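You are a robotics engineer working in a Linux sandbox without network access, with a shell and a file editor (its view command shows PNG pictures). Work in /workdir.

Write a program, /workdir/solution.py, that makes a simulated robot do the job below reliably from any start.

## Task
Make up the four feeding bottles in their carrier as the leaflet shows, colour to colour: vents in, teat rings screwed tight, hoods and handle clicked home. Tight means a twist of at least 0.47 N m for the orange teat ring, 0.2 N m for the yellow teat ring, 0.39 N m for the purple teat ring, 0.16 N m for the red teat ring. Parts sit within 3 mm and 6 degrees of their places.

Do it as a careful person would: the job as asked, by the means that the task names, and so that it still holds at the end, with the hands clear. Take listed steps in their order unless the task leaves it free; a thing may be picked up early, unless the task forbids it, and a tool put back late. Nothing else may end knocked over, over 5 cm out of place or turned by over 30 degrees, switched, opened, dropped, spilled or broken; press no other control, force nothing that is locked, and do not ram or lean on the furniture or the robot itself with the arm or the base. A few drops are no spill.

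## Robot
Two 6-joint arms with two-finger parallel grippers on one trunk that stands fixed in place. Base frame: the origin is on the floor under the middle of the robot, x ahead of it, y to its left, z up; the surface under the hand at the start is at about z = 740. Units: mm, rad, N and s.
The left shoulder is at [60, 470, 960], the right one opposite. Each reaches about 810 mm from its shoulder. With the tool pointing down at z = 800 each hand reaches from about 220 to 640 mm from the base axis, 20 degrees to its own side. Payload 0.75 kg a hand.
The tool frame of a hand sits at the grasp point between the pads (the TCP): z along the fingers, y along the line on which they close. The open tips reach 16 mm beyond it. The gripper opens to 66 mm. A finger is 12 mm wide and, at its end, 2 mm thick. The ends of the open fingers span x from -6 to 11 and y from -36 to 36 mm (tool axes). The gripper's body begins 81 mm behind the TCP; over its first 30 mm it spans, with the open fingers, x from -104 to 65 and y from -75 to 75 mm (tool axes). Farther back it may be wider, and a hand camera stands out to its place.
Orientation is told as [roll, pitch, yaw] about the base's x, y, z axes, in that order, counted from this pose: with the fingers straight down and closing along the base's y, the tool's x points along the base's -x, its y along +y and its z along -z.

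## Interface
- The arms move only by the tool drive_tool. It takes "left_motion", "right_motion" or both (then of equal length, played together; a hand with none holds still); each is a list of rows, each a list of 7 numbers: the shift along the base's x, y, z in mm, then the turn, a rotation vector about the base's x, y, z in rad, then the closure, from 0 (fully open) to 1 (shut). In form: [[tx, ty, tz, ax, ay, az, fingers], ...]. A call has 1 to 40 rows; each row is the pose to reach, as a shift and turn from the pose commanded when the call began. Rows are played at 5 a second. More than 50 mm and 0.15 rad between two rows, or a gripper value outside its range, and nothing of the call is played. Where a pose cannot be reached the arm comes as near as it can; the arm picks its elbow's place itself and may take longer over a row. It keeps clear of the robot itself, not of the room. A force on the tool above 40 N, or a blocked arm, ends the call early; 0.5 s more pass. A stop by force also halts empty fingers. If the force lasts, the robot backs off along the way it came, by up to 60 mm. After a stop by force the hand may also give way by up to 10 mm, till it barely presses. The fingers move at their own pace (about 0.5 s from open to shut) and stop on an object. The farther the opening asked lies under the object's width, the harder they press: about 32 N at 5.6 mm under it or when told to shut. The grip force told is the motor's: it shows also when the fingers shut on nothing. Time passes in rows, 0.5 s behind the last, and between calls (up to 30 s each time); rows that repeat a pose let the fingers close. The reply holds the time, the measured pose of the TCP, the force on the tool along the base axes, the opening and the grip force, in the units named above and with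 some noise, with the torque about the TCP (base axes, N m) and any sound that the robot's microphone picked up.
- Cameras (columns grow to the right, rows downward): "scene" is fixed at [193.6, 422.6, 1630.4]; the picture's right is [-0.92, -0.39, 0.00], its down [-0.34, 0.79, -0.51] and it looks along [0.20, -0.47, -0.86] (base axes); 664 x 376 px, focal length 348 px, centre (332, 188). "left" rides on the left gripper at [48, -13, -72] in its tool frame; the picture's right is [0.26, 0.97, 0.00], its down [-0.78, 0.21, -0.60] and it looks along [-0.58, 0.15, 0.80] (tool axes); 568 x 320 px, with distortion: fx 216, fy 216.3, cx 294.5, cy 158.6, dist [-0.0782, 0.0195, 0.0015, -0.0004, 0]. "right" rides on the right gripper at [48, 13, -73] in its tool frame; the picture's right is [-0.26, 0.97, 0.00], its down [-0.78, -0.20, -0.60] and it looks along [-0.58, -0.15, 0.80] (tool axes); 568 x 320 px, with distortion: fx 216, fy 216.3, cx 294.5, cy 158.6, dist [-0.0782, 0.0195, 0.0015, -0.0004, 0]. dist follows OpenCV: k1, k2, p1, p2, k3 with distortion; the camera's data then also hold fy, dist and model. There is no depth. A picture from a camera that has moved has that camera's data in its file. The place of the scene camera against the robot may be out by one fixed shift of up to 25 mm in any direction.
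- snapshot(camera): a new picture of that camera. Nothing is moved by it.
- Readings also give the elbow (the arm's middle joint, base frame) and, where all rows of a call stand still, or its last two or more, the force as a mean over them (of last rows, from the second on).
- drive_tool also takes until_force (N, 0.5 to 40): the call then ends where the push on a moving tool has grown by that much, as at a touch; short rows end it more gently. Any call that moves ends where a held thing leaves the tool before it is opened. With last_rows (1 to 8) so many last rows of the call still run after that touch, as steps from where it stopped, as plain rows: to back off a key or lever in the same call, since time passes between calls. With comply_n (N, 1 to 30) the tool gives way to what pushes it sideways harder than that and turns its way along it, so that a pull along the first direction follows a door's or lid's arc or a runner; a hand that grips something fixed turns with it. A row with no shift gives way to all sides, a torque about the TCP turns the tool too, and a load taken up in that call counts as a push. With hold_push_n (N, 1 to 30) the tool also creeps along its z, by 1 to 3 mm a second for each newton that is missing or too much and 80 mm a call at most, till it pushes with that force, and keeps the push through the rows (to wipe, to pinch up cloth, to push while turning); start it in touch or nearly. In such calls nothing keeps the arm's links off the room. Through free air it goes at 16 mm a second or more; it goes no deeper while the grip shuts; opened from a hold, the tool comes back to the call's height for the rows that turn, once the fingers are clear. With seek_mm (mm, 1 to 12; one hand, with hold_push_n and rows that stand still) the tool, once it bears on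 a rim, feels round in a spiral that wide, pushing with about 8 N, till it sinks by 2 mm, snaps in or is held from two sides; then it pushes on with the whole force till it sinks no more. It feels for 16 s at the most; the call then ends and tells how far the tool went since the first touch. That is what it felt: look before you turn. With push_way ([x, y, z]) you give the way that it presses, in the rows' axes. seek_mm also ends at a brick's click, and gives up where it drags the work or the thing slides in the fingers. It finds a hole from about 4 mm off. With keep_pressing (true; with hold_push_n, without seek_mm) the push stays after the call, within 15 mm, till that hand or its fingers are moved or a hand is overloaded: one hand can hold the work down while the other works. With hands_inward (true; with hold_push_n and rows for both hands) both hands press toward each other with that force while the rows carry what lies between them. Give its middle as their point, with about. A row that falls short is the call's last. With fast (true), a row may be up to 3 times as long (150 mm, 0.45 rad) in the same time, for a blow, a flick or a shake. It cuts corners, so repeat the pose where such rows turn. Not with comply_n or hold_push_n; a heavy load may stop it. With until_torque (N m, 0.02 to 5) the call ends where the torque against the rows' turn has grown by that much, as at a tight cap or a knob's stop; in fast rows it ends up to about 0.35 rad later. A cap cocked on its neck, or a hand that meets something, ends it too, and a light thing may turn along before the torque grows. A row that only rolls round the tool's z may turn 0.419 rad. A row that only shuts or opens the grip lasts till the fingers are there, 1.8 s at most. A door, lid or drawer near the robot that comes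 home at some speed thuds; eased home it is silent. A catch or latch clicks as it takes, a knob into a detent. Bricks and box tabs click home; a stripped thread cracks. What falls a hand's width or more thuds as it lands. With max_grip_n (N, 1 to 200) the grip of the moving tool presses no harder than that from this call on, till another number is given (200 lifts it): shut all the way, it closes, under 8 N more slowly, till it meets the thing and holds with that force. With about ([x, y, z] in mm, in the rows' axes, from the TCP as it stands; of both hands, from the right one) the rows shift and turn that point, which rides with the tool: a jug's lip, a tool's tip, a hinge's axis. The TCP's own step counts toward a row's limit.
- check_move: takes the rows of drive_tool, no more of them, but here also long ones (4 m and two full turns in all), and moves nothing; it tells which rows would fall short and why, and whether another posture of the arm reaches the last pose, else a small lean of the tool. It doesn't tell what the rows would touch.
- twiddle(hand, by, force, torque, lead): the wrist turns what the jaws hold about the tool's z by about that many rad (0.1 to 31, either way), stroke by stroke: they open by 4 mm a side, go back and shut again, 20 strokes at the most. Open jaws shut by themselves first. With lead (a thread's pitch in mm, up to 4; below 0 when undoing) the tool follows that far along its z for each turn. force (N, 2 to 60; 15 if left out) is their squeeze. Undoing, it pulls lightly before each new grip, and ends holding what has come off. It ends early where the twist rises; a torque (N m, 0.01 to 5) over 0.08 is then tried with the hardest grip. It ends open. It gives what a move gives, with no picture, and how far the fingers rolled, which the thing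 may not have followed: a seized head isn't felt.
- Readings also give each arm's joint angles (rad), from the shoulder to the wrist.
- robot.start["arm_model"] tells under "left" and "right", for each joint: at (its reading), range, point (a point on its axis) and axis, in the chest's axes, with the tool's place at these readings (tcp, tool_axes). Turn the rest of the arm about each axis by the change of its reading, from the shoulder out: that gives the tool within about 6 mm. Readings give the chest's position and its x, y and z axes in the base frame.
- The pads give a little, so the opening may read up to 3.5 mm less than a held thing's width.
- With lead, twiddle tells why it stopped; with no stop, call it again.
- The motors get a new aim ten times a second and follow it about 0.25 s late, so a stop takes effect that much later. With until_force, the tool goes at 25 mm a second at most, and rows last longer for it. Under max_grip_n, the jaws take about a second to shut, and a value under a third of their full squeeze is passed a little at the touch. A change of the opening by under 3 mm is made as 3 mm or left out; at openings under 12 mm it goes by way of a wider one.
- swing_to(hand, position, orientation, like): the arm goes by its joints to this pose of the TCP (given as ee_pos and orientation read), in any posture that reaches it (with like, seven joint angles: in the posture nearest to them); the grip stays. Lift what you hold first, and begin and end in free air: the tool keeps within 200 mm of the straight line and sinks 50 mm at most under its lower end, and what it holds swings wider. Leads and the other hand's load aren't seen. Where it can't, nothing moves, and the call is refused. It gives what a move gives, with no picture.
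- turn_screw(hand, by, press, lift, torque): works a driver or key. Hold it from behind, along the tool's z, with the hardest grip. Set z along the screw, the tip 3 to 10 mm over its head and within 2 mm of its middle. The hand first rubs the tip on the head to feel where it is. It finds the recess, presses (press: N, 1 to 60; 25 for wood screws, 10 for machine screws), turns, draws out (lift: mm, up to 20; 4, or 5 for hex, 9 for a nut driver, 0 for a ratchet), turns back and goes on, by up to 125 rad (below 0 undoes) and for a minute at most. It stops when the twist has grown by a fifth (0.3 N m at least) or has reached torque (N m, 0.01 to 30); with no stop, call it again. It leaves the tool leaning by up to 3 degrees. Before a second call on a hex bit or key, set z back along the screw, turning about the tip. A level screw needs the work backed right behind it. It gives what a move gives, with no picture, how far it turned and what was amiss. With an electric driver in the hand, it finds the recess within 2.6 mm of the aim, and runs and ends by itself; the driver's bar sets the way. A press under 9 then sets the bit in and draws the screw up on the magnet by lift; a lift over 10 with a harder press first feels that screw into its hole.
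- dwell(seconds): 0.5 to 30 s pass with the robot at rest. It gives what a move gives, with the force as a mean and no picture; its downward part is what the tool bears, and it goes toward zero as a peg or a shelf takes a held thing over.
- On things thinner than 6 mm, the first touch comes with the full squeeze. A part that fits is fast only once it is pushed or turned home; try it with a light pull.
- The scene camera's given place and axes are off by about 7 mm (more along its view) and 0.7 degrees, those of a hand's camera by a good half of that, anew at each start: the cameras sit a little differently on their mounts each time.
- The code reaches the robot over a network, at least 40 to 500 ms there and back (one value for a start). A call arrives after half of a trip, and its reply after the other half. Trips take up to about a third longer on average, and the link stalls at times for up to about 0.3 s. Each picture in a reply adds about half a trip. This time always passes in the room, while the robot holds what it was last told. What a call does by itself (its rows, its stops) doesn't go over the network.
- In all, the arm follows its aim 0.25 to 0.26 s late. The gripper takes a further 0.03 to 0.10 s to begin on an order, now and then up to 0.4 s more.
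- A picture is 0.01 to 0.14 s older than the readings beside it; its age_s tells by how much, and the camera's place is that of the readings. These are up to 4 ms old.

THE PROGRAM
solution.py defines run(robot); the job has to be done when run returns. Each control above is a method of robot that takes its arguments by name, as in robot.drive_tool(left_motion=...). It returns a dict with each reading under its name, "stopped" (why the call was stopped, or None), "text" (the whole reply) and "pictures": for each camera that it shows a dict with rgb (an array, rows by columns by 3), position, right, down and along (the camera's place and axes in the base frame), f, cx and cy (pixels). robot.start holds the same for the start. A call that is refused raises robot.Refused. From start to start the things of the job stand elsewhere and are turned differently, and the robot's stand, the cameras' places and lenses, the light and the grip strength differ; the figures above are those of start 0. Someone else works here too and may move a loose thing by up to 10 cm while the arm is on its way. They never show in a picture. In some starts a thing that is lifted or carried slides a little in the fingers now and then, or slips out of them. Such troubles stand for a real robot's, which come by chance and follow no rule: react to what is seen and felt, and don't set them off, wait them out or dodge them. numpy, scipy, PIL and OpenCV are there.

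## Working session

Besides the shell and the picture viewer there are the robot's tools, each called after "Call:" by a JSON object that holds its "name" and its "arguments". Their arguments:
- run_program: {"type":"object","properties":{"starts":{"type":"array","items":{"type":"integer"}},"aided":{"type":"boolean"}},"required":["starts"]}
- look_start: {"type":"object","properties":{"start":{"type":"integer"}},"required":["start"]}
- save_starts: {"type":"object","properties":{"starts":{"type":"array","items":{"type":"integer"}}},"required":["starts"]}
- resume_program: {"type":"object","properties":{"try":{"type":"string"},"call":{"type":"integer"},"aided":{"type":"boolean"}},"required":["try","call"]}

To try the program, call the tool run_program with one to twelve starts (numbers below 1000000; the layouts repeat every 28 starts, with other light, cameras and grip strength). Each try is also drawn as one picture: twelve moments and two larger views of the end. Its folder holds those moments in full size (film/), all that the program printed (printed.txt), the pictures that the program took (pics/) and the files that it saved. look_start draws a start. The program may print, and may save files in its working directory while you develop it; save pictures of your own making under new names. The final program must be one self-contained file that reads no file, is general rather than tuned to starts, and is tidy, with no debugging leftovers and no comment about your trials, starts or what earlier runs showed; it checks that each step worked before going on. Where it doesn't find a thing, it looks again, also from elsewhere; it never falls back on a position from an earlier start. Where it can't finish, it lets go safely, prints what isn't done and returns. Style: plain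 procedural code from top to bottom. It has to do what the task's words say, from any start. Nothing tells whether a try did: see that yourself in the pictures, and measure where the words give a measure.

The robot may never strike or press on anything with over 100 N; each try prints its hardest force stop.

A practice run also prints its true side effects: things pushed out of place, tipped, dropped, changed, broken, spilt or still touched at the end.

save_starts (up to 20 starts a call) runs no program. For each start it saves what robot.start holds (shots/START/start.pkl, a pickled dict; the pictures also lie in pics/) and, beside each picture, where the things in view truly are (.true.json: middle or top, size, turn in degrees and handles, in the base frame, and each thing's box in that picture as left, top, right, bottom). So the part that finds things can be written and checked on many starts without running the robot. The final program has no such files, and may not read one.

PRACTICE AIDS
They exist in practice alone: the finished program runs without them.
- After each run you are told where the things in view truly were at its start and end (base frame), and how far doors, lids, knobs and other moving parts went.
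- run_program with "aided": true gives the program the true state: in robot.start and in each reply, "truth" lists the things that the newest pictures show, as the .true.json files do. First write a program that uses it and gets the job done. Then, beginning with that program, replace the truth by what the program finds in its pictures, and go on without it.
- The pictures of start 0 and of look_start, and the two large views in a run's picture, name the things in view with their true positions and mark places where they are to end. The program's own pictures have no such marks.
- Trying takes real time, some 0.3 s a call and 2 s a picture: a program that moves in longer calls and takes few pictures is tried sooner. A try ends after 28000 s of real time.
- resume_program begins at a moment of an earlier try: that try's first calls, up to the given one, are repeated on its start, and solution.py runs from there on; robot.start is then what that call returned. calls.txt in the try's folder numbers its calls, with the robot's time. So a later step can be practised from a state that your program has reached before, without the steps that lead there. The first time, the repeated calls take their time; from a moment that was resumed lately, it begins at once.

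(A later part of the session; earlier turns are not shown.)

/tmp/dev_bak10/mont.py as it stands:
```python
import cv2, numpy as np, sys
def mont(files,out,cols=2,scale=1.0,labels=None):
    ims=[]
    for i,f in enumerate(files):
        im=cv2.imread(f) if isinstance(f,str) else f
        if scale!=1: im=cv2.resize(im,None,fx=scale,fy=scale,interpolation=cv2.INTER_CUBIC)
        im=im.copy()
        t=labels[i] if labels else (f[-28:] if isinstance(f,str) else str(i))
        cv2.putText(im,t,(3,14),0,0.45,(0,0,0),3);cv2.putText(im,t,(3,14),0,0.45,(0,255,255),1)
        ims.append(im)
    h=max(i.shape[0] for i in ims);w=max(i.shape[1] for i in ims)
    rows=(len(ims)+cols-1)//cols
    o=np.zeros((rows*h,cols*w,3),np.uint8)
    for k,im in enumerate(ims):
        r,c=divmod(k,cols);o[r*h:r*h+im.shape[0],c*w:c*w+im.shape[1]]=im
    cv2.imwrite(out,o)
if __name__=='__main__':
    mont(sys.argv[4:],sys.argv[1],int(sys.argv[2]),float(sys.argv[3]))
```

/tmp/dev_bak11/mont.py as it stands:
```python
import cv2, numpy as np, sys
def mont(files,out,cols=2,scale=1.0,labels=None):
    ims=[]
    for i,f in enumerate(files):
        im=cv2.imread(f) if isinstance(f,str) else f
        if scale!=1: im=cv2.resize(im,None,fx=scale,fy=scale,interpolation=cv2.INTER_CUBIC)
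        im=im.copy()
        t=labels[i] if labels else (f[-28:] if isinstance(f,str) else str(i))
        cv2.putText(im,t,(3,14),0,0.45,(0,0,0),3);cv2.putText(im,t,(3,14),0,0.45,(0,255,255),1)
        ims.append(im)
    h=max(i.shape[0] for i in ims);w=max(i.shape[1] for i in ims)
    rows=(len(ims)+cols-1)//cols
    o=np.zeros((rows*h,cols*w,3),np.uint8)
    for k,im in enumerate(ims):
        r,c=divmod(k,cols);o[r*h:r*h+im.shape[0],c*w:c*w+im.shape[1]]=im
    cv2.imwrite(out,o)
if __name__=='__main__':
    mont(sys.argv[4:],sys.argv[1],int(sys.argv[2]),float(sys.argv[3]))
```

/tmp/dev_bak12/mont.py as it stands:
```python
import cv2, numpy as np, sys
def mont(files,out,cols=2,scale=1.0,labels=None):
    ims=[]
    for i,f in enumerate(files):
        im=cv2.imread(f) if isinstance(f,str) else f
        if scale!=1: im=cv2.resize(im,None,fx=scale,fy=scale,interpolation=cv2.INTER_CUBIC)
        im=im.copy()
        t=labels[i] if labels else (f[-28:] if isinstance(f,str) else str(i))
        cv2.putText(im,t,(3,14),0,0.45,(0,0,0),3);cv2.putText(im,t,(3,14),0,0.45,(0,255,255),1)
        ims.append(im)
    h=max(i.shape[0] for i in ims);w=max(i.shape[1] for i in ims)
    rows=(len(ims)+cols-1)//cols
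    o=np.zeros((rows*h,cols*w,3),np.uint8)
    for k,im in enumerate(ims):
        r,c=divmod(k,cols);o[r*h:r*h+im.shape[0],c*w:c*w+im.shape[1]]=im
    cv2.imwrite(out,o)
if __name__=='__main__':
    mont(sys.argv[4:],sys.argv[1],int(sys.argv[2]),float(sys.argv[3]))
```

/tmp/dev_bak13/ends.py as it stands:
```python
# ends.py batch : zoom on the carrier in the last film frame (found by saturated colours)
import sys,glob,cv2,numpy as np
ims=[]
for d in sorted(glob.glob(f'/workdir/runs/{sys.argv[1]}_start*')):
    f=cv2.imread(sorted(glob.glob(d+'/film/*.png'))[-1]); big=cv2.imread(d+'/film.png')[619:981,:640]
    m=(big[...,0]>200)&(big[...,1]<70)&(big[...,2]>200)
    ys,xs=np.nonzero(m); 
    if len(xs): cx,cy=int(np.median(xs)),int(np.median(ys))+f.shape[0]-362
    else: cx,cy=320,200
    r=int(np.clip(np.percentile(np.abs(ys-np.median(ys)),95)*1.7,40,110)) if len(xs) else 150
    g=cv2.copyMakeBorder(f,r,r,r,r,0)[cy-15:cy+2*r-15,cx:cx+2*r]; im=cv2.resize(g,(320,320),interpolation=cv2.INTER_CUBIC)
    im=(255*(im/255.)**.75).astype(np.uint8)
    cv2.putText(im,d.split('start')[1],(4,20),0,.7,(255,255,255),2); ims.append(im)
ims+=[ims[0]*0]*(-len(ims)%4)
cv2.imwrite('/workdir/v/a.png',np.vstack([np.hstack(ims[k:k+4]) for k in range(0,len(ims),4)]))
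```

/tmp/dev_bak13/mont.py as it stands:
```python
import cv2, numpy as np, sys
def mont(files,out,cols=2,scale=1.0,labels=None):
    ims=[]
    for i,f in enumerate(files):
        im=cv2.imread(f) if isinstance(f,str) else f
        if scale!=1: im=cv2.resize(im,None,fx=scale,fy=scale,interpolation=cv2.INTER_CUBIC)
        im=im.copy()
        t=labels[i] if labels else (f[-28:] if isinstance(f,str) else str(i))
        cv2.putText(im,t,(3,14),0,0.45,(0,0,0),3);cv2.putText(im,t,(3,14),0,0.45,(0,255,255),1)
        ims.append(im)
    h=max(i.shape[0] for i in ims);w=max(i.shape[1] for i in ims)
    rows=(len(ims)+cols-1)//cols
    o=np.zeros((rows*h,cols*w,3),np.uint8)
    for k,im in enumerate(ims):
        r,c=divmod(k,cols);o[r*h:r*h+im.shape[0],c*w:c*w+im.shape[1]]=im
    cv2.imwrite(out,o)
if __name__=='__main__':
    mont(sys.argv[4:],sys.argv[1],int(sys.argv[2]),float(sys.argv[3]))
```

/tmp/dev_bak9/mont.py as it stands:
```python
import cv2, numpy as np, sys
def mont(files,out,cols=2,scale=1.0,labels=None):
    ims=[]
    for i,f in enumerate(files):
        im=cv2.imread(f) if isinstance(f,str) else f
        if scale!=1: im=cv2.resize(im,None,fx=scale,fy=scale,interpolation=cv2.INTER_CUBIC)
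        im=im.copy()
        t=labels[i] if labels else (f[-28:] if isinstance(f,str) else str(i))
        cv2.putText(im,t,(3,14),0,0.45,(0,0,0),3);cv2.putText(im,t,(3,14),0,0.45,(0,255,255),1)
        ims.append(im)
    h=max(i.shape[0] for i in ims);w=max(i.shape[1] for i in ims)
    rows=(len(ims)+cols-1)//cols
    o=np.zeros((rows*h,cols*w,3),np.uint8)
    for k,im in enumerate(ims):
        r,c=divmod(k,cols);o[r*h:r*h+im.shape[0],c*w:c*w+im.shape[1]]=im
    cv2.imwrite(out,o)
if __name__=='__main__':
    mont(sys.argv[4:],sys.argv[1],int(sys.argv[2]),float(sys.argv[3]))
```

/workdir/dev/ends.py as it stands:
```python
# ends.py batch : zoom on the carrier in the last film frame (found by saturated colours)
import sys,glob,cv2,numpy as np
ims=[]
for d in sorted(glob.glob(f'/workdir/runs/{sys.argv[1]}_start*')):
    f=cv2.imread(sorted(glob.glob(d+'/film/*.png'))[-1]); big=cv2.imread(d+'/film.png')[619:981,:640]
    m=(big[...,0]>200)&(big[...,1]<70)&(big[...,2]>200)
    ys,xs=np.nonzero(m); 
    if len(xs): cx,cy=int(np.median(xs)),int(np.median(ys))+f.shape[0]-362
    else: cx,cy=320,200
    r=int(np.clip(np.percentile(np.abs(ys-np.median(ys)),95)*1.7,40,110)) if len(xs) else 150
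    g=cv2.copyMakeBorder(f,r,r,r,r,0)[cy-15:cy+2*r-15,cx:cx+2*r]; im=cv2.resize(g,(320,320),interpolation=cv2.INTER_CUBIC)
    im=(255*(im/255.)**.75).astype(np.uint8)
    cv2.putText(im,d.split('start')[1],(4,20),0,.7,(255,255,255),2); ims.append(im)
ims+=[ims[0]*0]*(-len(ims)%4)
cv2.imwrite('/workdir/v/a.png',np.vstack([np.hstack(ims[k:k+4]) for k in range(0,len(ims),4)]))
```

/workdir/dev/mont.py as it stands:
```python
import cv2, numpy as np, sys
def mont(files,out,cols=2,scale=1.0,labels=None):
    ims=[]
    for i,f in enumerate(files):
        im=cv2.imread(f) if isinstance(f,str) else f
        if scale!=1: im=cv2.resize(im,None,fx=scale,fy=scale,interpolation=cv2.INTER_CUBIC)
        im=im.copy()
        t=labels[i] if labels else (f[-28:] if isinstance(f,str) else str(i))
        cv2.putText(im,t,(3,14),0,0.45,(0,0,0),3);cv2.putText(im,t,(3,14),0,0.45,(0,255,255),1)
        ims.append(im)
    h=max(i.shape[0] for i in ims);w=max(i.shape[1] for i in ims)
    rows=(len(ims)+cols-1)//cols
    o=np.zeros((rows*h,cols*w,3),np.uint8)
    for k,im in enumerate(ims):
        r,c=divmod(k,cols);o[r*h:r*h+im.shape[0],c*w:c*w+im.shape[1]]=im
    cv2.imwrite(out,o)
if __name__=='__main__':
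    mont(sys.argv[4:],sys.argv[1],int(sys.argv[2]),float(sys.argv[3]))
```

Call:
{"name": "run_program", "arguments": {"starts": [236,237,238,239,240,241,242,243,244,245,246,247], "aided": false}}

```text
start 236: the program ran to its end; ended at 1212 s after 810 calls; force stops 0; side effects: none; picture: runs/049_start236/film.png
truly, at the start (base frame, mm): bottle carrier middle [492.0, -46.0, 758.0], turned 1.0 degrees; orange banded bottle middle [495.0, 220.0, 800.0], turned -77.0 degrees; vent tube middle [371.0, 341.0, 755.0], turned 87.0 degrees; yellow banded bottle middle [464.0, 349.0, 800.0], turned -77.0 degrees; vent tube middle [322.0, 301.0, 757.0], turned -90.0 degrees; purple banded bottle middle [510.0, 156.0, 800.0], turned -77.0 degrees; vent tube middle [393.0, 196.0, 781.0], turned 103.0 degrees; red banded bottle middle [480.0, 285.0, 800.0], turned -77.0 degrees; vent tube middle [408.0, 132.0, 781.0], turned 103.0 degrees; orange teat ring middle [390.0, -277.0, 772.0], turned 95.0 degrees; orange hood middle [485.0, -401.0, 768.0], turned 95.0 degrees; yellow teat ring middle [401.0, -408.0, 772.0], turned 95.0 degrees; yellow hood middle [479.0, -335.0, 768.0], turned 95.0 degrees; purple teat ring middle [384.0, -211.0, 772.0], turned 95.0 degrees; purple hood middle [473.0, -269.0, 768.0], turned 95.0 degrees; red teat ring middle [395.0, -342.0, 772.0], turned 95.0 degrees
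truly, at the end (base frame, mm): bottle carrier middle [491.0, -47.0, 758.0], turned 0.0 degrees; orange banded bottle middle [448.0, -2.0, 802.0], turned -100.0 degrees; vent tube middle [448.0, -2.0, 825.0], turned 0.0 degrees; yellow banded bottle middle [535.0, -3.0, 802.0], turned -35.0 degrees; vent tube middle [535.0, -2.0, 825.0], turned 10.0 degrees; purple banded bottle middle [448.0, -91.0, 802.0], turned -73.0 degrees; vent tube middle [536.0, -89.0, 825.0], turned 133.0 degrees; red banded bottle middle [536.0, -90.0, 802.0], turned -37.0 degrees; vent tube middle [448.0, -92.0, 825.0], turned 113.0 degrees; orange teat ring middle [448.0, -2.0, 874.0], turned 137.0 degrees; orange hood middle [448.0, -2.0, 884.0], turned 34.0 degrees; yellow teat ring middle [535.0, -3.0, 874.0], turned 21.0 degrees; yellow hood middle [535.0, -3.0, 883.0], turned 77.0 degrees; purple teat ring middle [448.0, -91.0, 874.0], turned 81.0 degrees; purple hood middle [448.0, -91.0, 883.0], turned 119.0 degrees; red teat ring middle [536.0, -90.0, 874.0], turned 42.0 degrees

start 237: the program ran to its end; ended at 1406 s after 874 calls; force stops 0; side effects: none; picture: runs/049_start237/film.png
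truly, at the start (base frame, mm): bottle carrier middle [480.0, -19.0, 758.0], turned -3.0 degrees; orange banded bottle middle [580.0, 202.0, 800.0], turned -90.0 degrees; vent tube middle [515.0, 273.0, 755.0], turned -39.0 degrees; yellow banded bottle middle [580.0, 334.0, 800.0], turned -90.0 degrees; vent tube middle [427.0, 356.0, 757.0], turned -75.0 degrees; purple banded bottle middle [580.0, 136.0, 800.0], turned -90.0 degrees; vent tube middle [438.0, 215.0, 756.0], turned -63.0 degrees; red banded bottle middle [580.0, 268.0, 800.0], turned -90.0 degrees; vent tube middle [475.0, 136.0, 781.0], turned 90.0 degrees; orange teat ring middle [435.0, -254.0, 772.0], turned 85.0 degrees; orange hood middle [507.0, -393.0, 768.0], turned 85.0 degrees; yellow teat ring middle [423.0, -385.0, 772.0], turned 85.0 degrees; yellow hood middle [512.0, -327.0, 768.0], turned 85.0 degrees; purple teat ring middle [440.0, -188.0, 772.0], turned 85.0 degrees; purple hood middle [518.0, -261.0, 768.0], turned 85.0 degrees; red teat ring middle [429.0, -320.0, 772.0], turned 85.0 degrees
truly, at the end (base frame, mm): bottle carrier middle [479.0, -20.0, 758.0], turned -3.0 degrees; orange banded bottle middle [437.0, 28.0, 802.0], turned -128.0 degrees; vent tube middle [437.0, 29.0, 825.0], turned 30.0 degrees; yellow banded bottle middle [525.0, 23.0, 802.0], turned -127.0 degrees; vent tube middle [431.0, -62.0, 825.0], turned 98.0 degrees; purple banded bottle middle [432.0, -62.0, 802.0], turned -30.0 degrees; vent tube middle [525.0, 23.0, 825.0], turned 0.0 degrees; red banded bottle middle [522.0, -67.0, 802.0], turned -154.0 degrees; vent tube middle [522.0, -66.0, 825.0], turned 55.0 degrees; orange teat ring middle [437.0, 28.0, 874.0], turned 13.0 degrees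; orange hood middle [437.0, 28.0, 884.0], turned 177.0 degrees; yellow teat ring middle [525.0, 23.0, 874.0], turned 13.0 degrees; yellow hood middle [525.0, 23.0, 883.0], turned 71.0 degrees; purple teat ring middle [432.0, -62.0, 874.0], turned 118.0 degrees; purple hood middle [432.0, -62.0, 884.0], turned 147.0 degrees; red teat ring middle [522.0, -67.0, 874.0], turned 0.0 degrees

start 238: the program ran to its end; ended at 1416 s after 926 calls; force stops 0; side effects: none; picture: runs/049_start238/film.png
truly, at the start (base frame, mm): bottle carrier middle [480.0, 119.0, 758.0], turned -178.0 degrees; orange banded bottle middle [451.0, 340.0, 800.0], turned -88.0 degrees; vent tube middle [342.0, 469.0, 781.0], turned 92.0 degrees; yellow banded bottle middle [447.0, 472.0, 800.0], turned -88.0 degrees; vent tube middle [325.0, 398.0, 755.0], turned 10.0 degrees; purple banded bottle middle [453.0, 274.0, 800.0], turned -88.0 degrees; vent tube middle [373.0, 326.0, 755.0], turned 156.0 degrees; red banded bottle middle [449.0, 406.0, 800.0], turned -88.0 degrees; vent tube middle [348.0, 271.0, 781.0], turned 92.0 degrees; orange teat ring middle [320.0, -115.0, 772.0], turned 89.0 degrees; orange hood middle [402.0, -247.0, 768.0], turned 89.0 degrees; yellow teat ring middle [318.0, -247.0, 772.0], turned 89.0 degrees; yellow hood middle [403.0, -181.0, 768.0], turned 89.0 degrees; purple teat ring middle [320.0, -49.0, 772.0], turned 89.0 degrees; purple hood middle [404.0, -115.0, 768.0], turned 89.0 degrees; red teat ring middle [319.0, -181.0, 772.0], turned 89.0 degrees
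truly, at the end (base frame, mm): bottle carrier middle [480.0, 117.0, 758.0], turned -179.0 degrees; orange banded bottle middle [527.0, 73.0, 802.0], turned -108.0 degrees; vent tube middle [525.0, 163.0, 825.0], turned 71.0 degrees; yellow banded bottle middle [438.0, 72.0, 802.0], turned 133.0 degrees; vent tube middle [438.0, 73.0, 825.0], turned -83.0 degrees; purple banded bottle middle [525.0, 163.0, 802.0], turned -83.0 degrees; vent tube middle [436.0, 160.0, 825.0], turned 71.0 degrees; red banded bottle middle [435.0, 160.0, 802.0], turned -99.0 degrees; orange teat ring middle [527.0, 73.0, 874.0], turned 89.0 degrees; orange hood middle [527.0, 73.0, 883.0], turned 119.0 degrees; yellow teat ring middle [438.0, 72.0, 874.0], turned 67.0 degrees; yellow hood middle [438.0, 72.0, 883.0], turned 174.0 degrees; purple teat ring middle [525.0, 163.0, 874.0], turned 62.0 degrees; purple hood middle [525.0, 163.0, 884.0], turned 114.0 degrees; red teat ring middle [435.0, 160.0, 874.0], turned 75.0 degrees; red hood middle [435.0, 160.0, 883.0], turned 106.0 degrees

start 239: the program ran to its end; ended at 1432 s after 908 calls; force stops 0; side effects: none; picture: runs/049_start239/film.png
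truly, at the start (base frame, mm): bottle carrier middle [369.0, 29.0, 758.0], turned -4.0 degrees; orange banded bottle middle [492.0, 259.0, 800.0], turned -89.0 degrees; vent tube middle [365.0, 381.0, 755.0], turned -8.0 degrees; yellow banded bottle middle [489.0, 391.0, 800.0], turned -89.0 degrees; vent tube middle [351.0, 279.0, 756.0], turned -75.0 degrees; purple banded bottle middle [493.0, 193.0, 800.0], turned -89.0 degrees; vent tube middle [427.0, 236.0, 755.0], turned 170.0 degrees; red banded bottle middle [491.0, 325.0, 800.0], turned -89.0 degrees; vent tube middle [388.0, 190.0, 781.0], turned 91.0 degrees; orange teat ring middle [375.0, -204.0, 772.0], turned 89.0 degrees; orange hood middle [457.0, -338.0, 768.0], turned 89.0 degrees; yellow teat ring middle [373.0, -336.0, 772.0], turned 89.0 degrees; yellow hood middle [458.0, -272.0, 768.0], turned 89.0 degrees; purple teat ring middle [376.0, -138.0, 772.0], turned 89.0 degrees; purple hood middle [459.0, -206.0, 768.0], turned 89.0 degrees; red teat ring middle [374.0, -270.0, 772.0], turned 89.0 degrees
truly, at the end (base frame, mm): bottle carrier middle [370.0, 29.0, 758.0], turned -5.0 degrees; orange banded bottle middle [329.0, 76.0, 802.0], turned -136.0 degrees; vent tube middle [330.0, 76.0, 825.0], turned -19.0 degrees; yellow banded bottle middle [419.0, 68.0, 802.0], turned -131.0 degrees; vent tube middle [419.0, 68.0, 825.0], turned 22.0 degrees; purple banded bottle middle [322.0, -12.0, 802.0], turned -72.0 degrees; vent tube middle [322.0, -12.0, 825.0], turned 108.0 degrees; red banded bottle middle [413.0, -19.0, 802.0], turned 16.0 degrees; vent tube middle [412.0, -20.0, 825.0], turned -146.0 degrees; orange teat ring middle [329.0, 76.0, 874.0], turned 39.0 degrees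; orange hood middle [329.0, 76.0, 883.0], turned -171.0 degrees; yellow teat ring middle [419.0, 68.0, 874.0], turned 33.0 degrees; yellow hood middle [419.0, 68.0, 883.0], turned 53.0 degrees; purple teat ring middle [322.0, -12.0, 874.0], turned 99.0 degrees; purple hood middle [322.0, -12.0, 883.0], turned 134.0 degrees; red teat ring middle [413.0, -19.0, 874.0], turned -117.0 degrees

start 240: the program ran to its end; ended at 1415 s after 966 calls; force stops 0; side effects: none; picture: runs/049_start240/film.png
truly, at the start (base frame, mm): bottle carrier middle [440.0, -38.0, 758.0], turned 107.0 degrees; orange banded bottle middle [441.0, 203.0, 800.0], turned -96.0 degrees; vent tube middle [387.0, 326.0, 755.0], turned -174.0 degrees; yellow banded bottle middle [454.0, 335.0, 800.0], turned -96.0 degrees; vent tube middle [369.0, 397.0, 757.0], turned -139.0 degrees; purple banded bottle middle [434.0, 138.0, 800.0], turned -96.0 degrees; vent tube middle [336.0, 250.0, 755.0], turned -148.0 degrees; red banded bottle middle [448.0, 269.0, 800.0], turned -96.0 degrees; vent tube middle [330.0, 148.0, 781.0], turned 84.0 degrees; orange teat ring middle [349.0, -309.0, 772.0], turned 102.0 degrees; orange hood middle [458.0, -421.0, 768.0], turned 102.0 degrees; yellow teat ring middle [376.0, -438.0, 772.0], turned 102.0 degrees; yellow hood middle [445.0, -356.0, 768.0], turned 102.0 degrees; purple teat ring middle [336.0, -244.0, 772.0], turned 102.0 degrees; purple hood middle [431.0, -292.0, 768.0], turned 102.0 degrees; red teat ring middle [363.0, -373.0, 772.0], turned 102.0 degrees
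truly, at the end (base frame, mm): bottle carrier middle [439.0, -37.0, 758.0], turned 108.0 degrees; orange banded bottle middle [410.0, -95.0, 802.0], turned -16.0 degrees; vent tube middle [381.0, -7.0, 825.0], turned 66.0 degrees; yellow banded bottle middle [381.0, -6.0, 802.0], turned -110.0 degrees; vent tube middle [498.0, -65.0, 825.0], turned 70.0 degrees; purple banded bottle middle [497.0, -65.0, 802.0], turned -130.0 degrees; vent tube middle [469.0, 22.0, 825.0], turned 64.0 degrees; red banded bottle middle [468.0, 21.0, 802.0], turned -107.0 degrees; vent tube middle [411.0, -94.0, 825.0], turned -176.0 degrees; orange teat ring middle [410.0, -95.0, 874.0], turned 132.0 degrees; orange hood middle [410.0, -95.0, 884.0], turned 141.0 degrees; yellow teat ring middle [381.0, -6.0, 874.0], turned 173.0 degrees; yellow hood middle [381.0, -6.0, 883.0], turned 120.0 degrees; purple teat ring middle [497.0, -65.0, 874.0], turned 25.0 degrees; purple hood middle [497.0, -65.0, 884.0], turned -155.0 degrees; red teat ring middle [468.0, 21.0, 874.0], turned 126.0 degrees

start 241: the program ran to its end; ended at 1482 s after 972 calls; force stops 0; side effects: none; picture: runs/049_start241/film.png
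truly, at the start (base frame, mm): bottle carrier middle [545.0, 37.0, 758.0], turned 94.0 degrees; orange banded bottle middle [530.0, 252.0, 800.0], turned -90.0 degrees; vent tube middle [369.0, 453.0, 751.0], turned 160.0 degrees; yellow banded bottle middle [530.0, 384.0, 800.0], turned -90.0 degrees; vent tube middle [453.0, 357.0, 755.0], turned 68.0 degrees; purple banded bottle middle [530.0, 186.0, 800.0], turned -90.0 degrees; vent tube middle [425.0, 252.0, 781.0], turned 90.0 degrees; red banded bottle middle [530.0, 318.0, 800.0], turned -90.0 degrees; vent tube middle [425.0, 186.0, 781.0], turned 90.0 degrees; orange teat ring middle [440.0, -193.0, 772.0], turned 86.0 degrees; orange hood middle [514.0, -331.0, 768.0], turned 86.0 degrees; yellow teat ring middle [430.0, -324.0, 772.0], turned 86.0 degrees; yellow hood middle [519.0, -265.0, 768.0], turned 86.0 degrees; purple teat ring middle [445.0, -127.0, 772.0], turned 86.0 degrees; purple hood middle [524.0, -199.0, 768.0], turned 86.0 degrees; red teat ring middle [435.0, -259.0, 772.0], turned 86.0 degrees
truly, at the end (base frame, mm): bottle carrier middle [542.0, 35.0, 758.0], turned 95.0 degrees; orange banded bottle middle [503.0, -13.0, 802.0], turned -137.0 degrees; vent tube middle [494.0, 79.0, 825.0], turned 19.0 degrees; yellow banded bottle middle [494.0, 78.0, 802.0], turned -126.0 degrees; vent tube middle [591.0, -4.0, 825.0], turned 93.0 degrees; purple banded bottle middle [591.0, -4.0, 802.0], turned -37.0 degrees; vent tube middle [503.0, -13.0, 825.0], turned 164.0 degrees; red banded bottle middle [585.0, 83.0, 802.0], turned -88.0 degrees; vent tube middle [584.0, 83.0, 825.0], turned 13.0 degrees; orange teat ring middle [503.0, -13.0, 874.0], turned 30.0 degrees; orange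 hood middle [503.0, -13.0, 884.0], turned 171.0 degrees; yellow teat ring middle [494.0, 78.0, 874.0], turned 75.0 degrees; yellow hood middle [494.0, 78.0, 883.0], turned -177.0 degrees; purple teat ring middle [591.0, -4.0, 874.0], turned 24.0 degrees; purple hood middle [591.0, -4.0, 883.0], turned -160.0 degrees; red teat ring middle [585.0, 83.0, 874.0], turned 37.0 degrees

start 242: the program ran to its end; ended at 1368 s after 914 calls; force stops 0; side effects: none; picture: runs/049_start242/film.png
truly, at the start (base frame, mm): bottle carrier middle [503.0, -26.0, 758.0], turned 84.0 degrees; orange banded bottle middle [426.0, 207.0, 800.0], turned -95.0 degrees; vent tube middle [332.0, 347.0, 781.0], turned 85.0 degrees; yellow banded bottle middle [447.0, 351.0, 800.0], turned 87.0 degrees; vent tube middle [349.0, 282.0, 755.0], turned 147.0 degrees; purple banded bottle middle [421.0, 141.0, 800.0], turned -95.0 degrees; vent tube middle [287.0, 235.0, 759.0], turned 111.0 degrees; red banded bottle middle [432.0, 273.0, 800.0], turned -95.0 degrees; vent tube middle [316.0, 150.0, 781.0], turned 85.0 degrees; orange teat ring middle [332.0, -300.0, 772.0], turned 89.0 degrees; orange hood middle [415.0, -433.0, 768.0], turned 89.0 degrees; yellow teat ring middle [331.0, -432.0, 772.0], turned 89.0 degrees; yellow hood middle [416.0, -367.0, 768.0], turned 89.0 degrees; purple teat ring middle [333.0, -234.0, 772.0], turned 89.0 degrees; purple hood middle [416.0, -301.0, 768.0], turned 89.0 degrees; red teat ring middle [332.0, -366.0, 772.0], turned 89.0 degrees
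truly, at the end (base frame, mm): bottle carrier middle [505.0, -26.0, 758.0], turned 84.0 degrees; orange banded bottle middle [456.0, -67.0, 802.0], turned 19.0 degrees; vent tube middle [547.0, -75.0, 825.0], turned -144.0 degrees; yellow banded bottle middle [466.0, 24.0, 802.0], turned 55.0 degrees; vent tube middle [455.0, -67.0, 825.0], turned 76.0 degrees; purple banded bottle middle [546.0, -75.0, 802.0], turned -129.0 degrees; vent tube middle [466.0, 25.0, 825.0], turned 97.0 degrees; red banded bottle middle [554.0, 14.0, 802.0], turned 149.0 degrees; vent tube middle [555.0, 14.0, 825.0], turned -138.0 degrees; orange teat ring middle [456.0, -67.0, 874.0], turned -155.0 degrees; orange hood middle [456.0, -67.0, 884.0], turned 92.0 degrees; yellow teat ring middle [466.0, 24.0, 874.0], turned 31.0 degrees; yellow hood middle [466.0, 24.0, 883.0], turned 64.0 degrees; purple teat ring middle [546.0, -75.0, 874.0], turned 39.0 degrees; purple hood middle [546.0, -75.0, 883.0], turned -155.0 degrees; red teat ring middle [554.0, 14.0, 874.0], turned 57.0 degrees

start 243: the program ran to its end; ended at 1446 s after 908 calls; force stops 0; side effects: none; picture: runs/049_start243/film.png
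truly, at the start (base frame, mm): bottle carrier middle [445.0, 48.0, 758.0], turned -109.0 degrees; orange banded bottle middle [480.0, 302.0, 800.0], turned -90.0 degrees; vent tube middle [436.0, 300.0, 755.0], turned -26.0 degrees; yellow banded bottle middle [450.0, 447.0, 800.0], turned 80.0 degrees; vent tube middle [322.0, 393.0, 757.0], turned -130.0 degrees; purple banded bottle middle [480.0, 236.0, 800.0], turned -90.0 degrees; vent tube middle [354.0, 302.0, 755.0], turned 128.0 degrees; red banded bottle middle [480.0, 368.0, 800.0], turned -90.0 degrees; vent tube middle [375.0, 236.0, 781.0], turned 90.0 degrees; orange teat ring middle [374.0, -197.0, 772.0], turned 84.0 degrees; orange hood middle [444.0, -337.0, 768.0], turned 84.0 degrees; yellow teat ring middle [361.0, -329.0, 772.0], turned 84.0 degrees; yellow hood middle [451.0, -272.0, 768.0], turned 84.0 degrees; purple teat ring middle [381.0, -132.0, 772.0], turned 84.0 degrees; purple hood middle [458.0, -206.0, 768.0], turned 84.0 degrees; red teat ring middle [368.0, -263.0, 772.0], turned 84.0 degrees
truly, at the end (base frame, mm): bottle carrier middle [445.0, 50.0, 758.0], turned -109.0 degrees; orange banded bottle middle [503.0, 80.0, 802.0], turned -121.0 degrees; vent tube middle [502.0, 79.0, 825.0], turned 154.0 degrees; yellow banded bottle middle [473.0, -5.0, 802.0], turned 35.0 degrees; vent tube middle [418.0, 107.0, 825.0], turned 28.0 degrees; purple banded bottle middle [418.0, 108.0, 802.0], turned -109.0 degrees; vent tube middle [388.0, 23.0, 825.0], turned -7.0 degrees; red banded bottle middle [389.0, 24.0, 802.0], turned -132.0 degrees; vent tube middle [473.0, -4.0, 825.0], turned 76.0 degrees; orange teat ring middle [503.0, 80.0, 874.0], turned -51.0 degrees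; orange hood middle [503.0, 80.0, 884.0], turned 2.0 degrees; yellow teat ring middle [473.0, -5.0, 874.0], turned 105.0 degrees; yellow hood middle [473.0, -5.0, 883.0], turned 47.0 degrees; purple teat ring middle [418.0, 108.0, 874.0], turned 77.0 degrees; purple hood middle [418.0, 108.0, 884.0], turned -155.0 degrees; red teat ring middle [389.0, 24.0, 874.0], turned 120.0 degrees

start 244: the program ran to its end; ended at 1453 s after 872 calls; force stops 0; side effects: none; picture: runs/049_start244/film.png
truly, at the start (base frame, mm): bottle carrier middle [476.0, -19.0, 758.0], turned -99.0 degrees; orange banded bottle middle [478.0, 246.0, 800.0], turned -98.0 degrees; vent tube middle [394.0, 367.0, 755.0], turned 80.0 degrees; yellow banded bottle middle [497.0, 377.0, 800.0], turned -98.0 degrees; vent tube middle [325.0, 333.0, 756.0], turned 82.0 degrees; purple banded bottle middle [468.0, 181.0, 800.0], turned -98.0 degrees; vent tube middle [352.0, 391.0, 756.0], turned -62.0 degrees; red banded bottle middle [488.0, 311.0, 800.0], turned -98.0 degrees; vent tube middle [364.0, 196.0, 781.0], turned 82.0 degrees; orange teat ring middle [389.0, -245.0, 772.0], turned 87.0 degrees; orange hood middle [466.0, -382.0, 768.0], turned 87.0 degrees; yellow teat ring middle [382.0, -377.0, 772.0], turned 87.0 degrees; yellow hood middle [469.0, -316.0, 768.0], turned 87.0 degrees; purple teat ring middle [392.0, -179.0, 772.0], turned 87.0 degrees; purple hood middle [473.0, -250.0, 768.0], turned 87.0 degrees; red teat ring middle [385.0, -311.0, 772.0], turned 87.0 degrees
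truly, at the end (base frame, mm): bottle carrier middle [476.0, -20.0, 758.0], turned -99.0 degrees; orange banded bottle middle [527.0, 17.0, 802.0], turned -118.0 degrees; vent tube middle [527.0, 18.0, 825.0], turned -10.0 degrees; yellow banded bottle middle [513.0, -71.0, 802.0], turned -4.0 degrees; vent tube middle [513.0, -71.0, 825.0], turned 54.0 degrees; purple banded bottle middle [439.0, 32.0, 802.0], turned -113.0 degrees; vent tube middle [440.0, 32.0, 825.0], turned 28.0 degrees; red banded bottle middle [423.0, -59.0, 802.0], turned -70.0 degrees; vent tube middle [423.0, -58.0, 825.0], turned 105.0 degrees; orange teat ring middle [527.0, 17.0, 874.0], turned 37.0 degrees; orange hood middle [527.0, 17.0, 884.0], turned 71.0 degrees; yellow teat ring middle [513.0, -71.0, 874.0], turned 48.0 degrees; yellow hood middle [513.0, -71.0, 883.0], turned 58.0 degrees; purple teat ring middle [439.0, 32.0, 874.0], turned 46.0 degrees; purple hood middle [439.0, 32.0, 883.0], turned -174.0 degrees; red teat ring middle [423.0, -59.0, 874.0], turned 77.0 degrees

start 245: the program ran to its end; ended at 1307 s after 868 calls; force stops 0; side effects: none; picture: runs/049_start245/film.png
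truly, at the start (base frame, mm): bottle carrier middle [366.0, 47.0, 758.0], turned 95.0 degrees; orange banded bottle middle [408.0, 307.0, 800.0], turned -96.0 degrees; vent tube middle [316.0, 449.0, 781.0], turned 84.0 degrees; yellow banded bottle middle [421.0, 439.0, 800.0], turned -96.0 degrees; vent tube middle [294.0, 408.0, 755.0], turned -69.0 degrees; purple banded bottle middle [401.0, 242.0, 800.0], turned -96.0 degrees; vent tube middle [352.0, 349.0, 755.0], turned -168.0 degrees; red banded bottle middle [414.0, 373.0, 800.0], turned -96.0 degrees; vent tube middle [297.0, 252.0, 781.0], turned 84.0 degrees; orange teat ring middle [322.0, -180.0, 772.0], turned 78.0 degrees; orange hood middle [377.0, -326.0, 768.0], turned 78.0 degrees; yellow teat ring middle [295.0, -309.0, 772.0], turned 78.0 degrees; yellow hood middle [390.0, -261.0, 768.0], turned 78.0 degrees; purple teat ring middle [335.0, -115.0, 772.0], turned 78.0 degrees; purple hood middle [404.0, -197.0, 768.0], turned 78.0 degrees; red teat ring middle [308.0, -244.0, 772.0], turned 78.0 degrees
truly, at the end (base frame, mm): bottle carrier middle [366.0, 47.0, 758.0], turned 95.0 degrees; orange banded bottle middle [326.0, -2.0, 802.0], turned 129.0 degrees; vent tube middle [326.0, -3.0, 825.0], turned -70.0 degrees; yellow banded bottle middle [317.0, 87.0, 802.0], turned -143.0 degrees; vent tube middle [317.0, 88.0, 825.0], turned -158.0 degrees; purple banded bottle middle [416.0, 7.0, 802.0], turned -159.0 degrees; vent tube middle [408.0, 95.0, 825.0], turned 46.0 degrees; red banded bottle middle [408.0, 95.0, 802.0], turned -125.0 degrees; vent tube middle [416.0, 8.0, 825.0], turned 49.0 degrees; orange teat ring middle [326.0, -2.0, 874.0], turned 69.0 degrees; orange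 hood middle [326.0, -2.0, 884.0], turned 117.0 degrees; yellow teat ring middle [317.0, 87.0, 874.0], turned -7.0 degrees; yellow hood middle [317.0, 87.0, 883.0], turned 65.0 degrees; purple teat ring middle [416.0, 7.0, 874.0], turned 151.0 degrees; purple hood middle [416.0, 7.0, 884.0], turned -152.0 degrees; red teat ring middle [408.0, 95.0, 874.0], turned 32.0 degrees

start 246: the program ran to its end; ended at 1631 s after 1137 calls; force stops 0; side effects: none; picture: runs/049_start246/film.png
truly, at the start (base frame, mm): bottle carrier middle [537.0, 122.0, 758.0], turned -89.0 degrees; orange banded bottle middle [505.0, 365.0, 800.0], turned -88.0 degrees; vent tube middle [396.0, 494.0, 781.0], turned 92.0 degrees; yellow banded bottle middle [501.0, 497.0, 800.0], turned -88.0 degrees; vent tube middle [464.0, 402.0, 755.0], turned -156.0 degrees; purple banded bottle middle [507.0, 299.0, 800.0], turned -88.0 degrees; vent tube middle [396.0, 376.0, 755.0], turned 90.0 degrees; red banded bottle middle [503.0, 431.0, 800.0], turned -88.0 degrees; vent tube middle [402.0, 296.0, 781.0], turned 92.0 degrees; orange teat ring middle [400.0, -101.0, 772.0], turned 81.0 degrees; orange hood middle [463.0, -244.0, 768.0], turned 81.0 degrees; yellow teat ring middle [380.0, -231.0, 772.0], turned 81.0 degrees; yellow hood middle [473.0, -178.0, 768.0], turned 81.0 degrees; purple teat ring middle [409.0, -35.0, 772.0], turned 81.0 degrees; purple hood middle [483.0, -113.0, 768.0], turned 81.0 degrees; red teat ring middle [390.0, -166.0, 772.0], turned 81.0 degrees
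truly, at the end (base frame, mm): bottle carrier middle [526.0, 129.0, 758.0], turned -89.0 degrees; orange banded bottle middle [569.0, 176.0, 802.0], turned -114.0 degrees; vent tube middle [570.0, 177.0, 825.0], turned 99.0 degrees; yellow banded bottle middle [573.0, 85.0, 802.0], turned -104.0 degrees; vent tube middle [481.0, 173.0, 825.0], turned 45.0 degrees; purple banded bottle middle [482.0, 174.0, 802.0], turned -165.0 degrees; vent tube middle [480.0, 82.0, 825.0], turned 31.0 degrees; red banded bottle middle [481.0, 83.0, 802.0], turned -126.0 degrees; vent tube middle [574.0, 84.0, 825.0], turned -139.0 degrees; orange teat ring middle [569.0, 176.0, 874.0], turned 34.0 degrees; orange hood middle [569.0, 176.0, 884.0], turned 128.0 degrees; yellow teat ring middle [573.0, 85.0, 874.0], turned 77.0 degrees; yellow hood middle [573.0, 85.0, 883.0], turned 112.0 degrees; purple teat ring middle [482.0, 174.0, 874.0], turned 28.0 degrees; purple hood middle [482.0, 174.0, 884.0], turned -167.0 degrees; red teat ring middle [481.0, 83.0, 874.0], turned 95.0 degrees

start 247: the program ran to its end; ended at 1294 s after 846 calls; force stops 0; side effects: none; picture: runs/049_start247/film.png
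truly, at the start (base frame, mm): bottle carrier middle [477.0, -50.0, 758.0], turned -11.0 degrees; orange banded bottle middle [457.0, 223.0, 800.0], turned -86.0 degrees; vent tube middle [331.0, 331.0, 755.0], turned -156.0 degrees; yellow banded bottle middle [448.0, 354.0, 800.0], turned -86.0 degrees; vent tube middle [348.0, 281.0, 781.0], turned 94.0 degrees; purple banded bottle middle [462.0, 157.0, 800.0], turned -86.0 degrees; vent tube middle [337.0, 211.0, 755.0], turned -180.0 degrees; red banded bottle middle [453.0, 288.0, 800.0], turned -86.0 degrees; vent tube middle [357.0, 149.0, 781.0], turned 94.0 degrees; orange teat ring middle [408.0, -288.0, 772.0], turned 89.0 degrees; orange hood middle [490.0, -421.0, 768.0], turned 89.0 degrees; yellow teat ring middle [406.0, -420.0, 772.0], turned 89.0 degrees; yellow hood middle [491.0, -355.0, 768.0], turned 89.0 degrees; purple teat ring middle [409.0, -222.0, 772.0], turned 89.0 degrees; purple hood middle [492.0, -289.0, 768.0], turned 89.0 degrees; red teat ring middle [407.0, -354.0, 772.0], turned 89.0 degrees
truly, at the end (base frame, mm): bottle carrier middle [474.0, -51.0, 758.0], turned -10.0 degrees; orange banded bottle middle [439.0, 2.0, 802.0], turned -113.0 degrees; vent tube middle [440.0, 3.0, 825.0], turned 40.0 degrees; yellow banded bottle middle [527.0, -14.0, 802.0], turned 126.0 degrees; vent tube middle [512.0, -103.0, 825.0], turned -171.0 degrees; purple banded bottle middle [423.0, -87.0, 802.0], turned 27.0 degrees; vent tube middle [423.0, -86.0, 825.0], turned 155.0 degrees; red banded bottle middle [513.0, -103.0, 802.0], turned -33.0 degrees; vent tube middle [528.0, -15.0, 825.0], turned 80.0 degrees; orange teat ring middle [439.0, 2.0, 874.0], turned 131.0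 degrees; orange hood middle [439.0, 2.0, 883.0], turned 174.0 degrees; yellow teat ring middle [527.0, -14.0, 874.0], turned 42.0 degrees; yellow hood middle [527.0, -14.0, 883.0], turned 42.0 degrees; purple teat ring middle [423.0, -87.0, 874.0], turned 89.0 degrees; purple hood middle [423.0, -87.0, 884.0], turned 114.0 degrees; red teat ring middle [513.0, -103.0, 874.0], turned -25.0 degrees
```

```bash
cd /workdir/dev; python3 ends.py 049; cp /workdir/v/a.png /workdir/v/e.png; python3 - <<'E'
import glob,os
from mont import mont
n=lambda f:int(os.path.basename(f).split('_')[0])
fs=[];ls=[]
for d in sorted(glob.glob('/workdir/runs/049_start*')):
    p=sorted(glob.glob(d+'/pics/*.png'),key=n)[-2:]; fs+=p; ls+=[d[-3:]+' '+os.path.basename(f)[:-4] for f in p]
mont(fs,'/workdir/v/b.png',4,0.62,ls)
E
```

```text
(no output)
```

View /workdir/v/e.png

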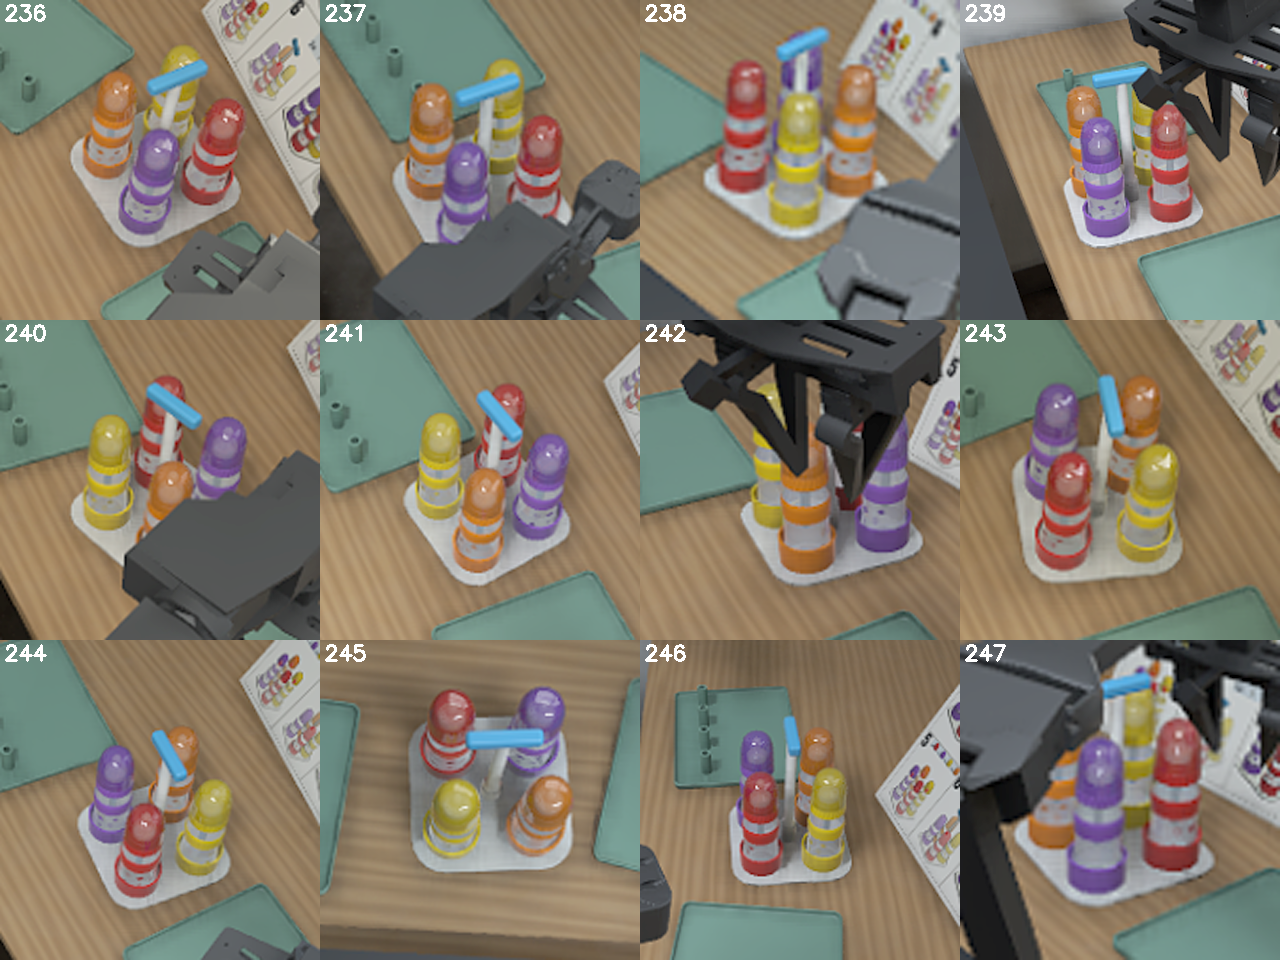

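View /workdir/v/b.png

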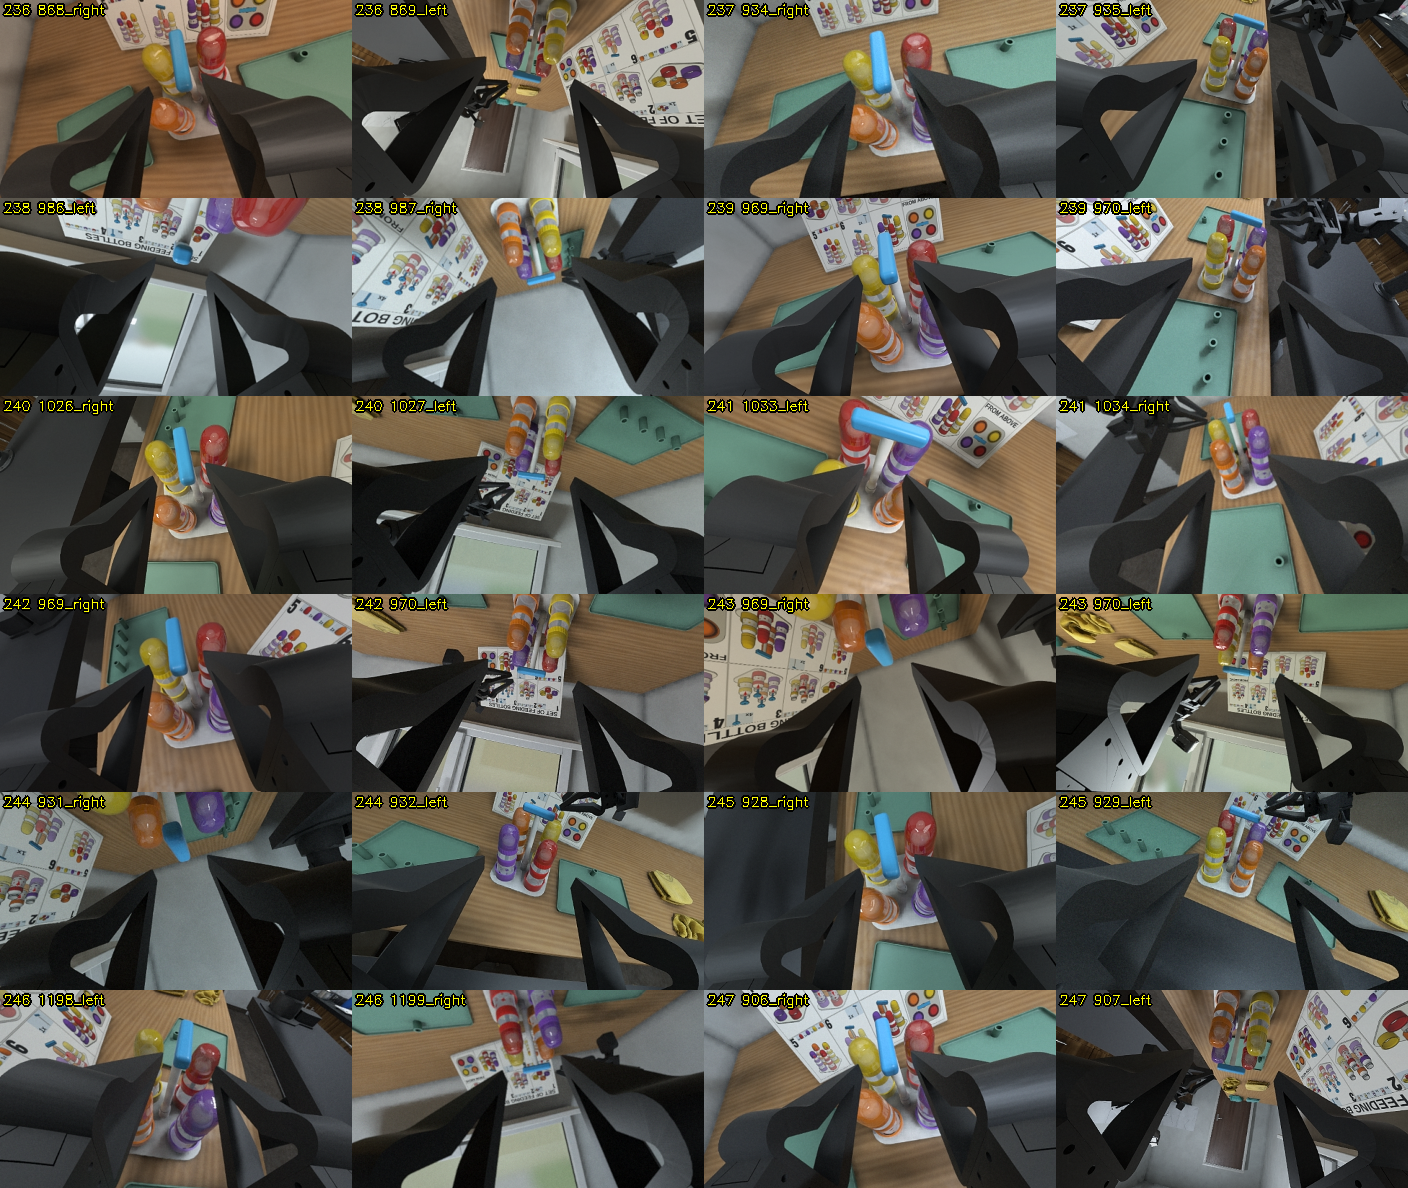

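```bash
cd /workdir/dev; python3 - <<'E'
import glob,os
from mont import mont
n=lambda f:int(os.path.basename(f).split('_')[0])
p=sorted(glob.glob('/workdir/runs/049_start238/pics/*.png'),key=n); p=[f for f in p if 285<=n(f)<=400][::2][:12]
mont(p,'/workdir/v/e.png',4,0.6,[os.path.basename(f)[:-4] for f in p])
p=sorted(glob.glob('/workdir/runs/049_start246/pics/*.png'),key=n); p=[f for f in p if 'scene' not in f][12:]; print(len(p)); p=p[::max(1,len(p)//48)][:56]
mont(p,'/workdir/v/b.png',7,0.36,[os.path.basename(f)[:-4] for f in p])
E
```

```text
292
```

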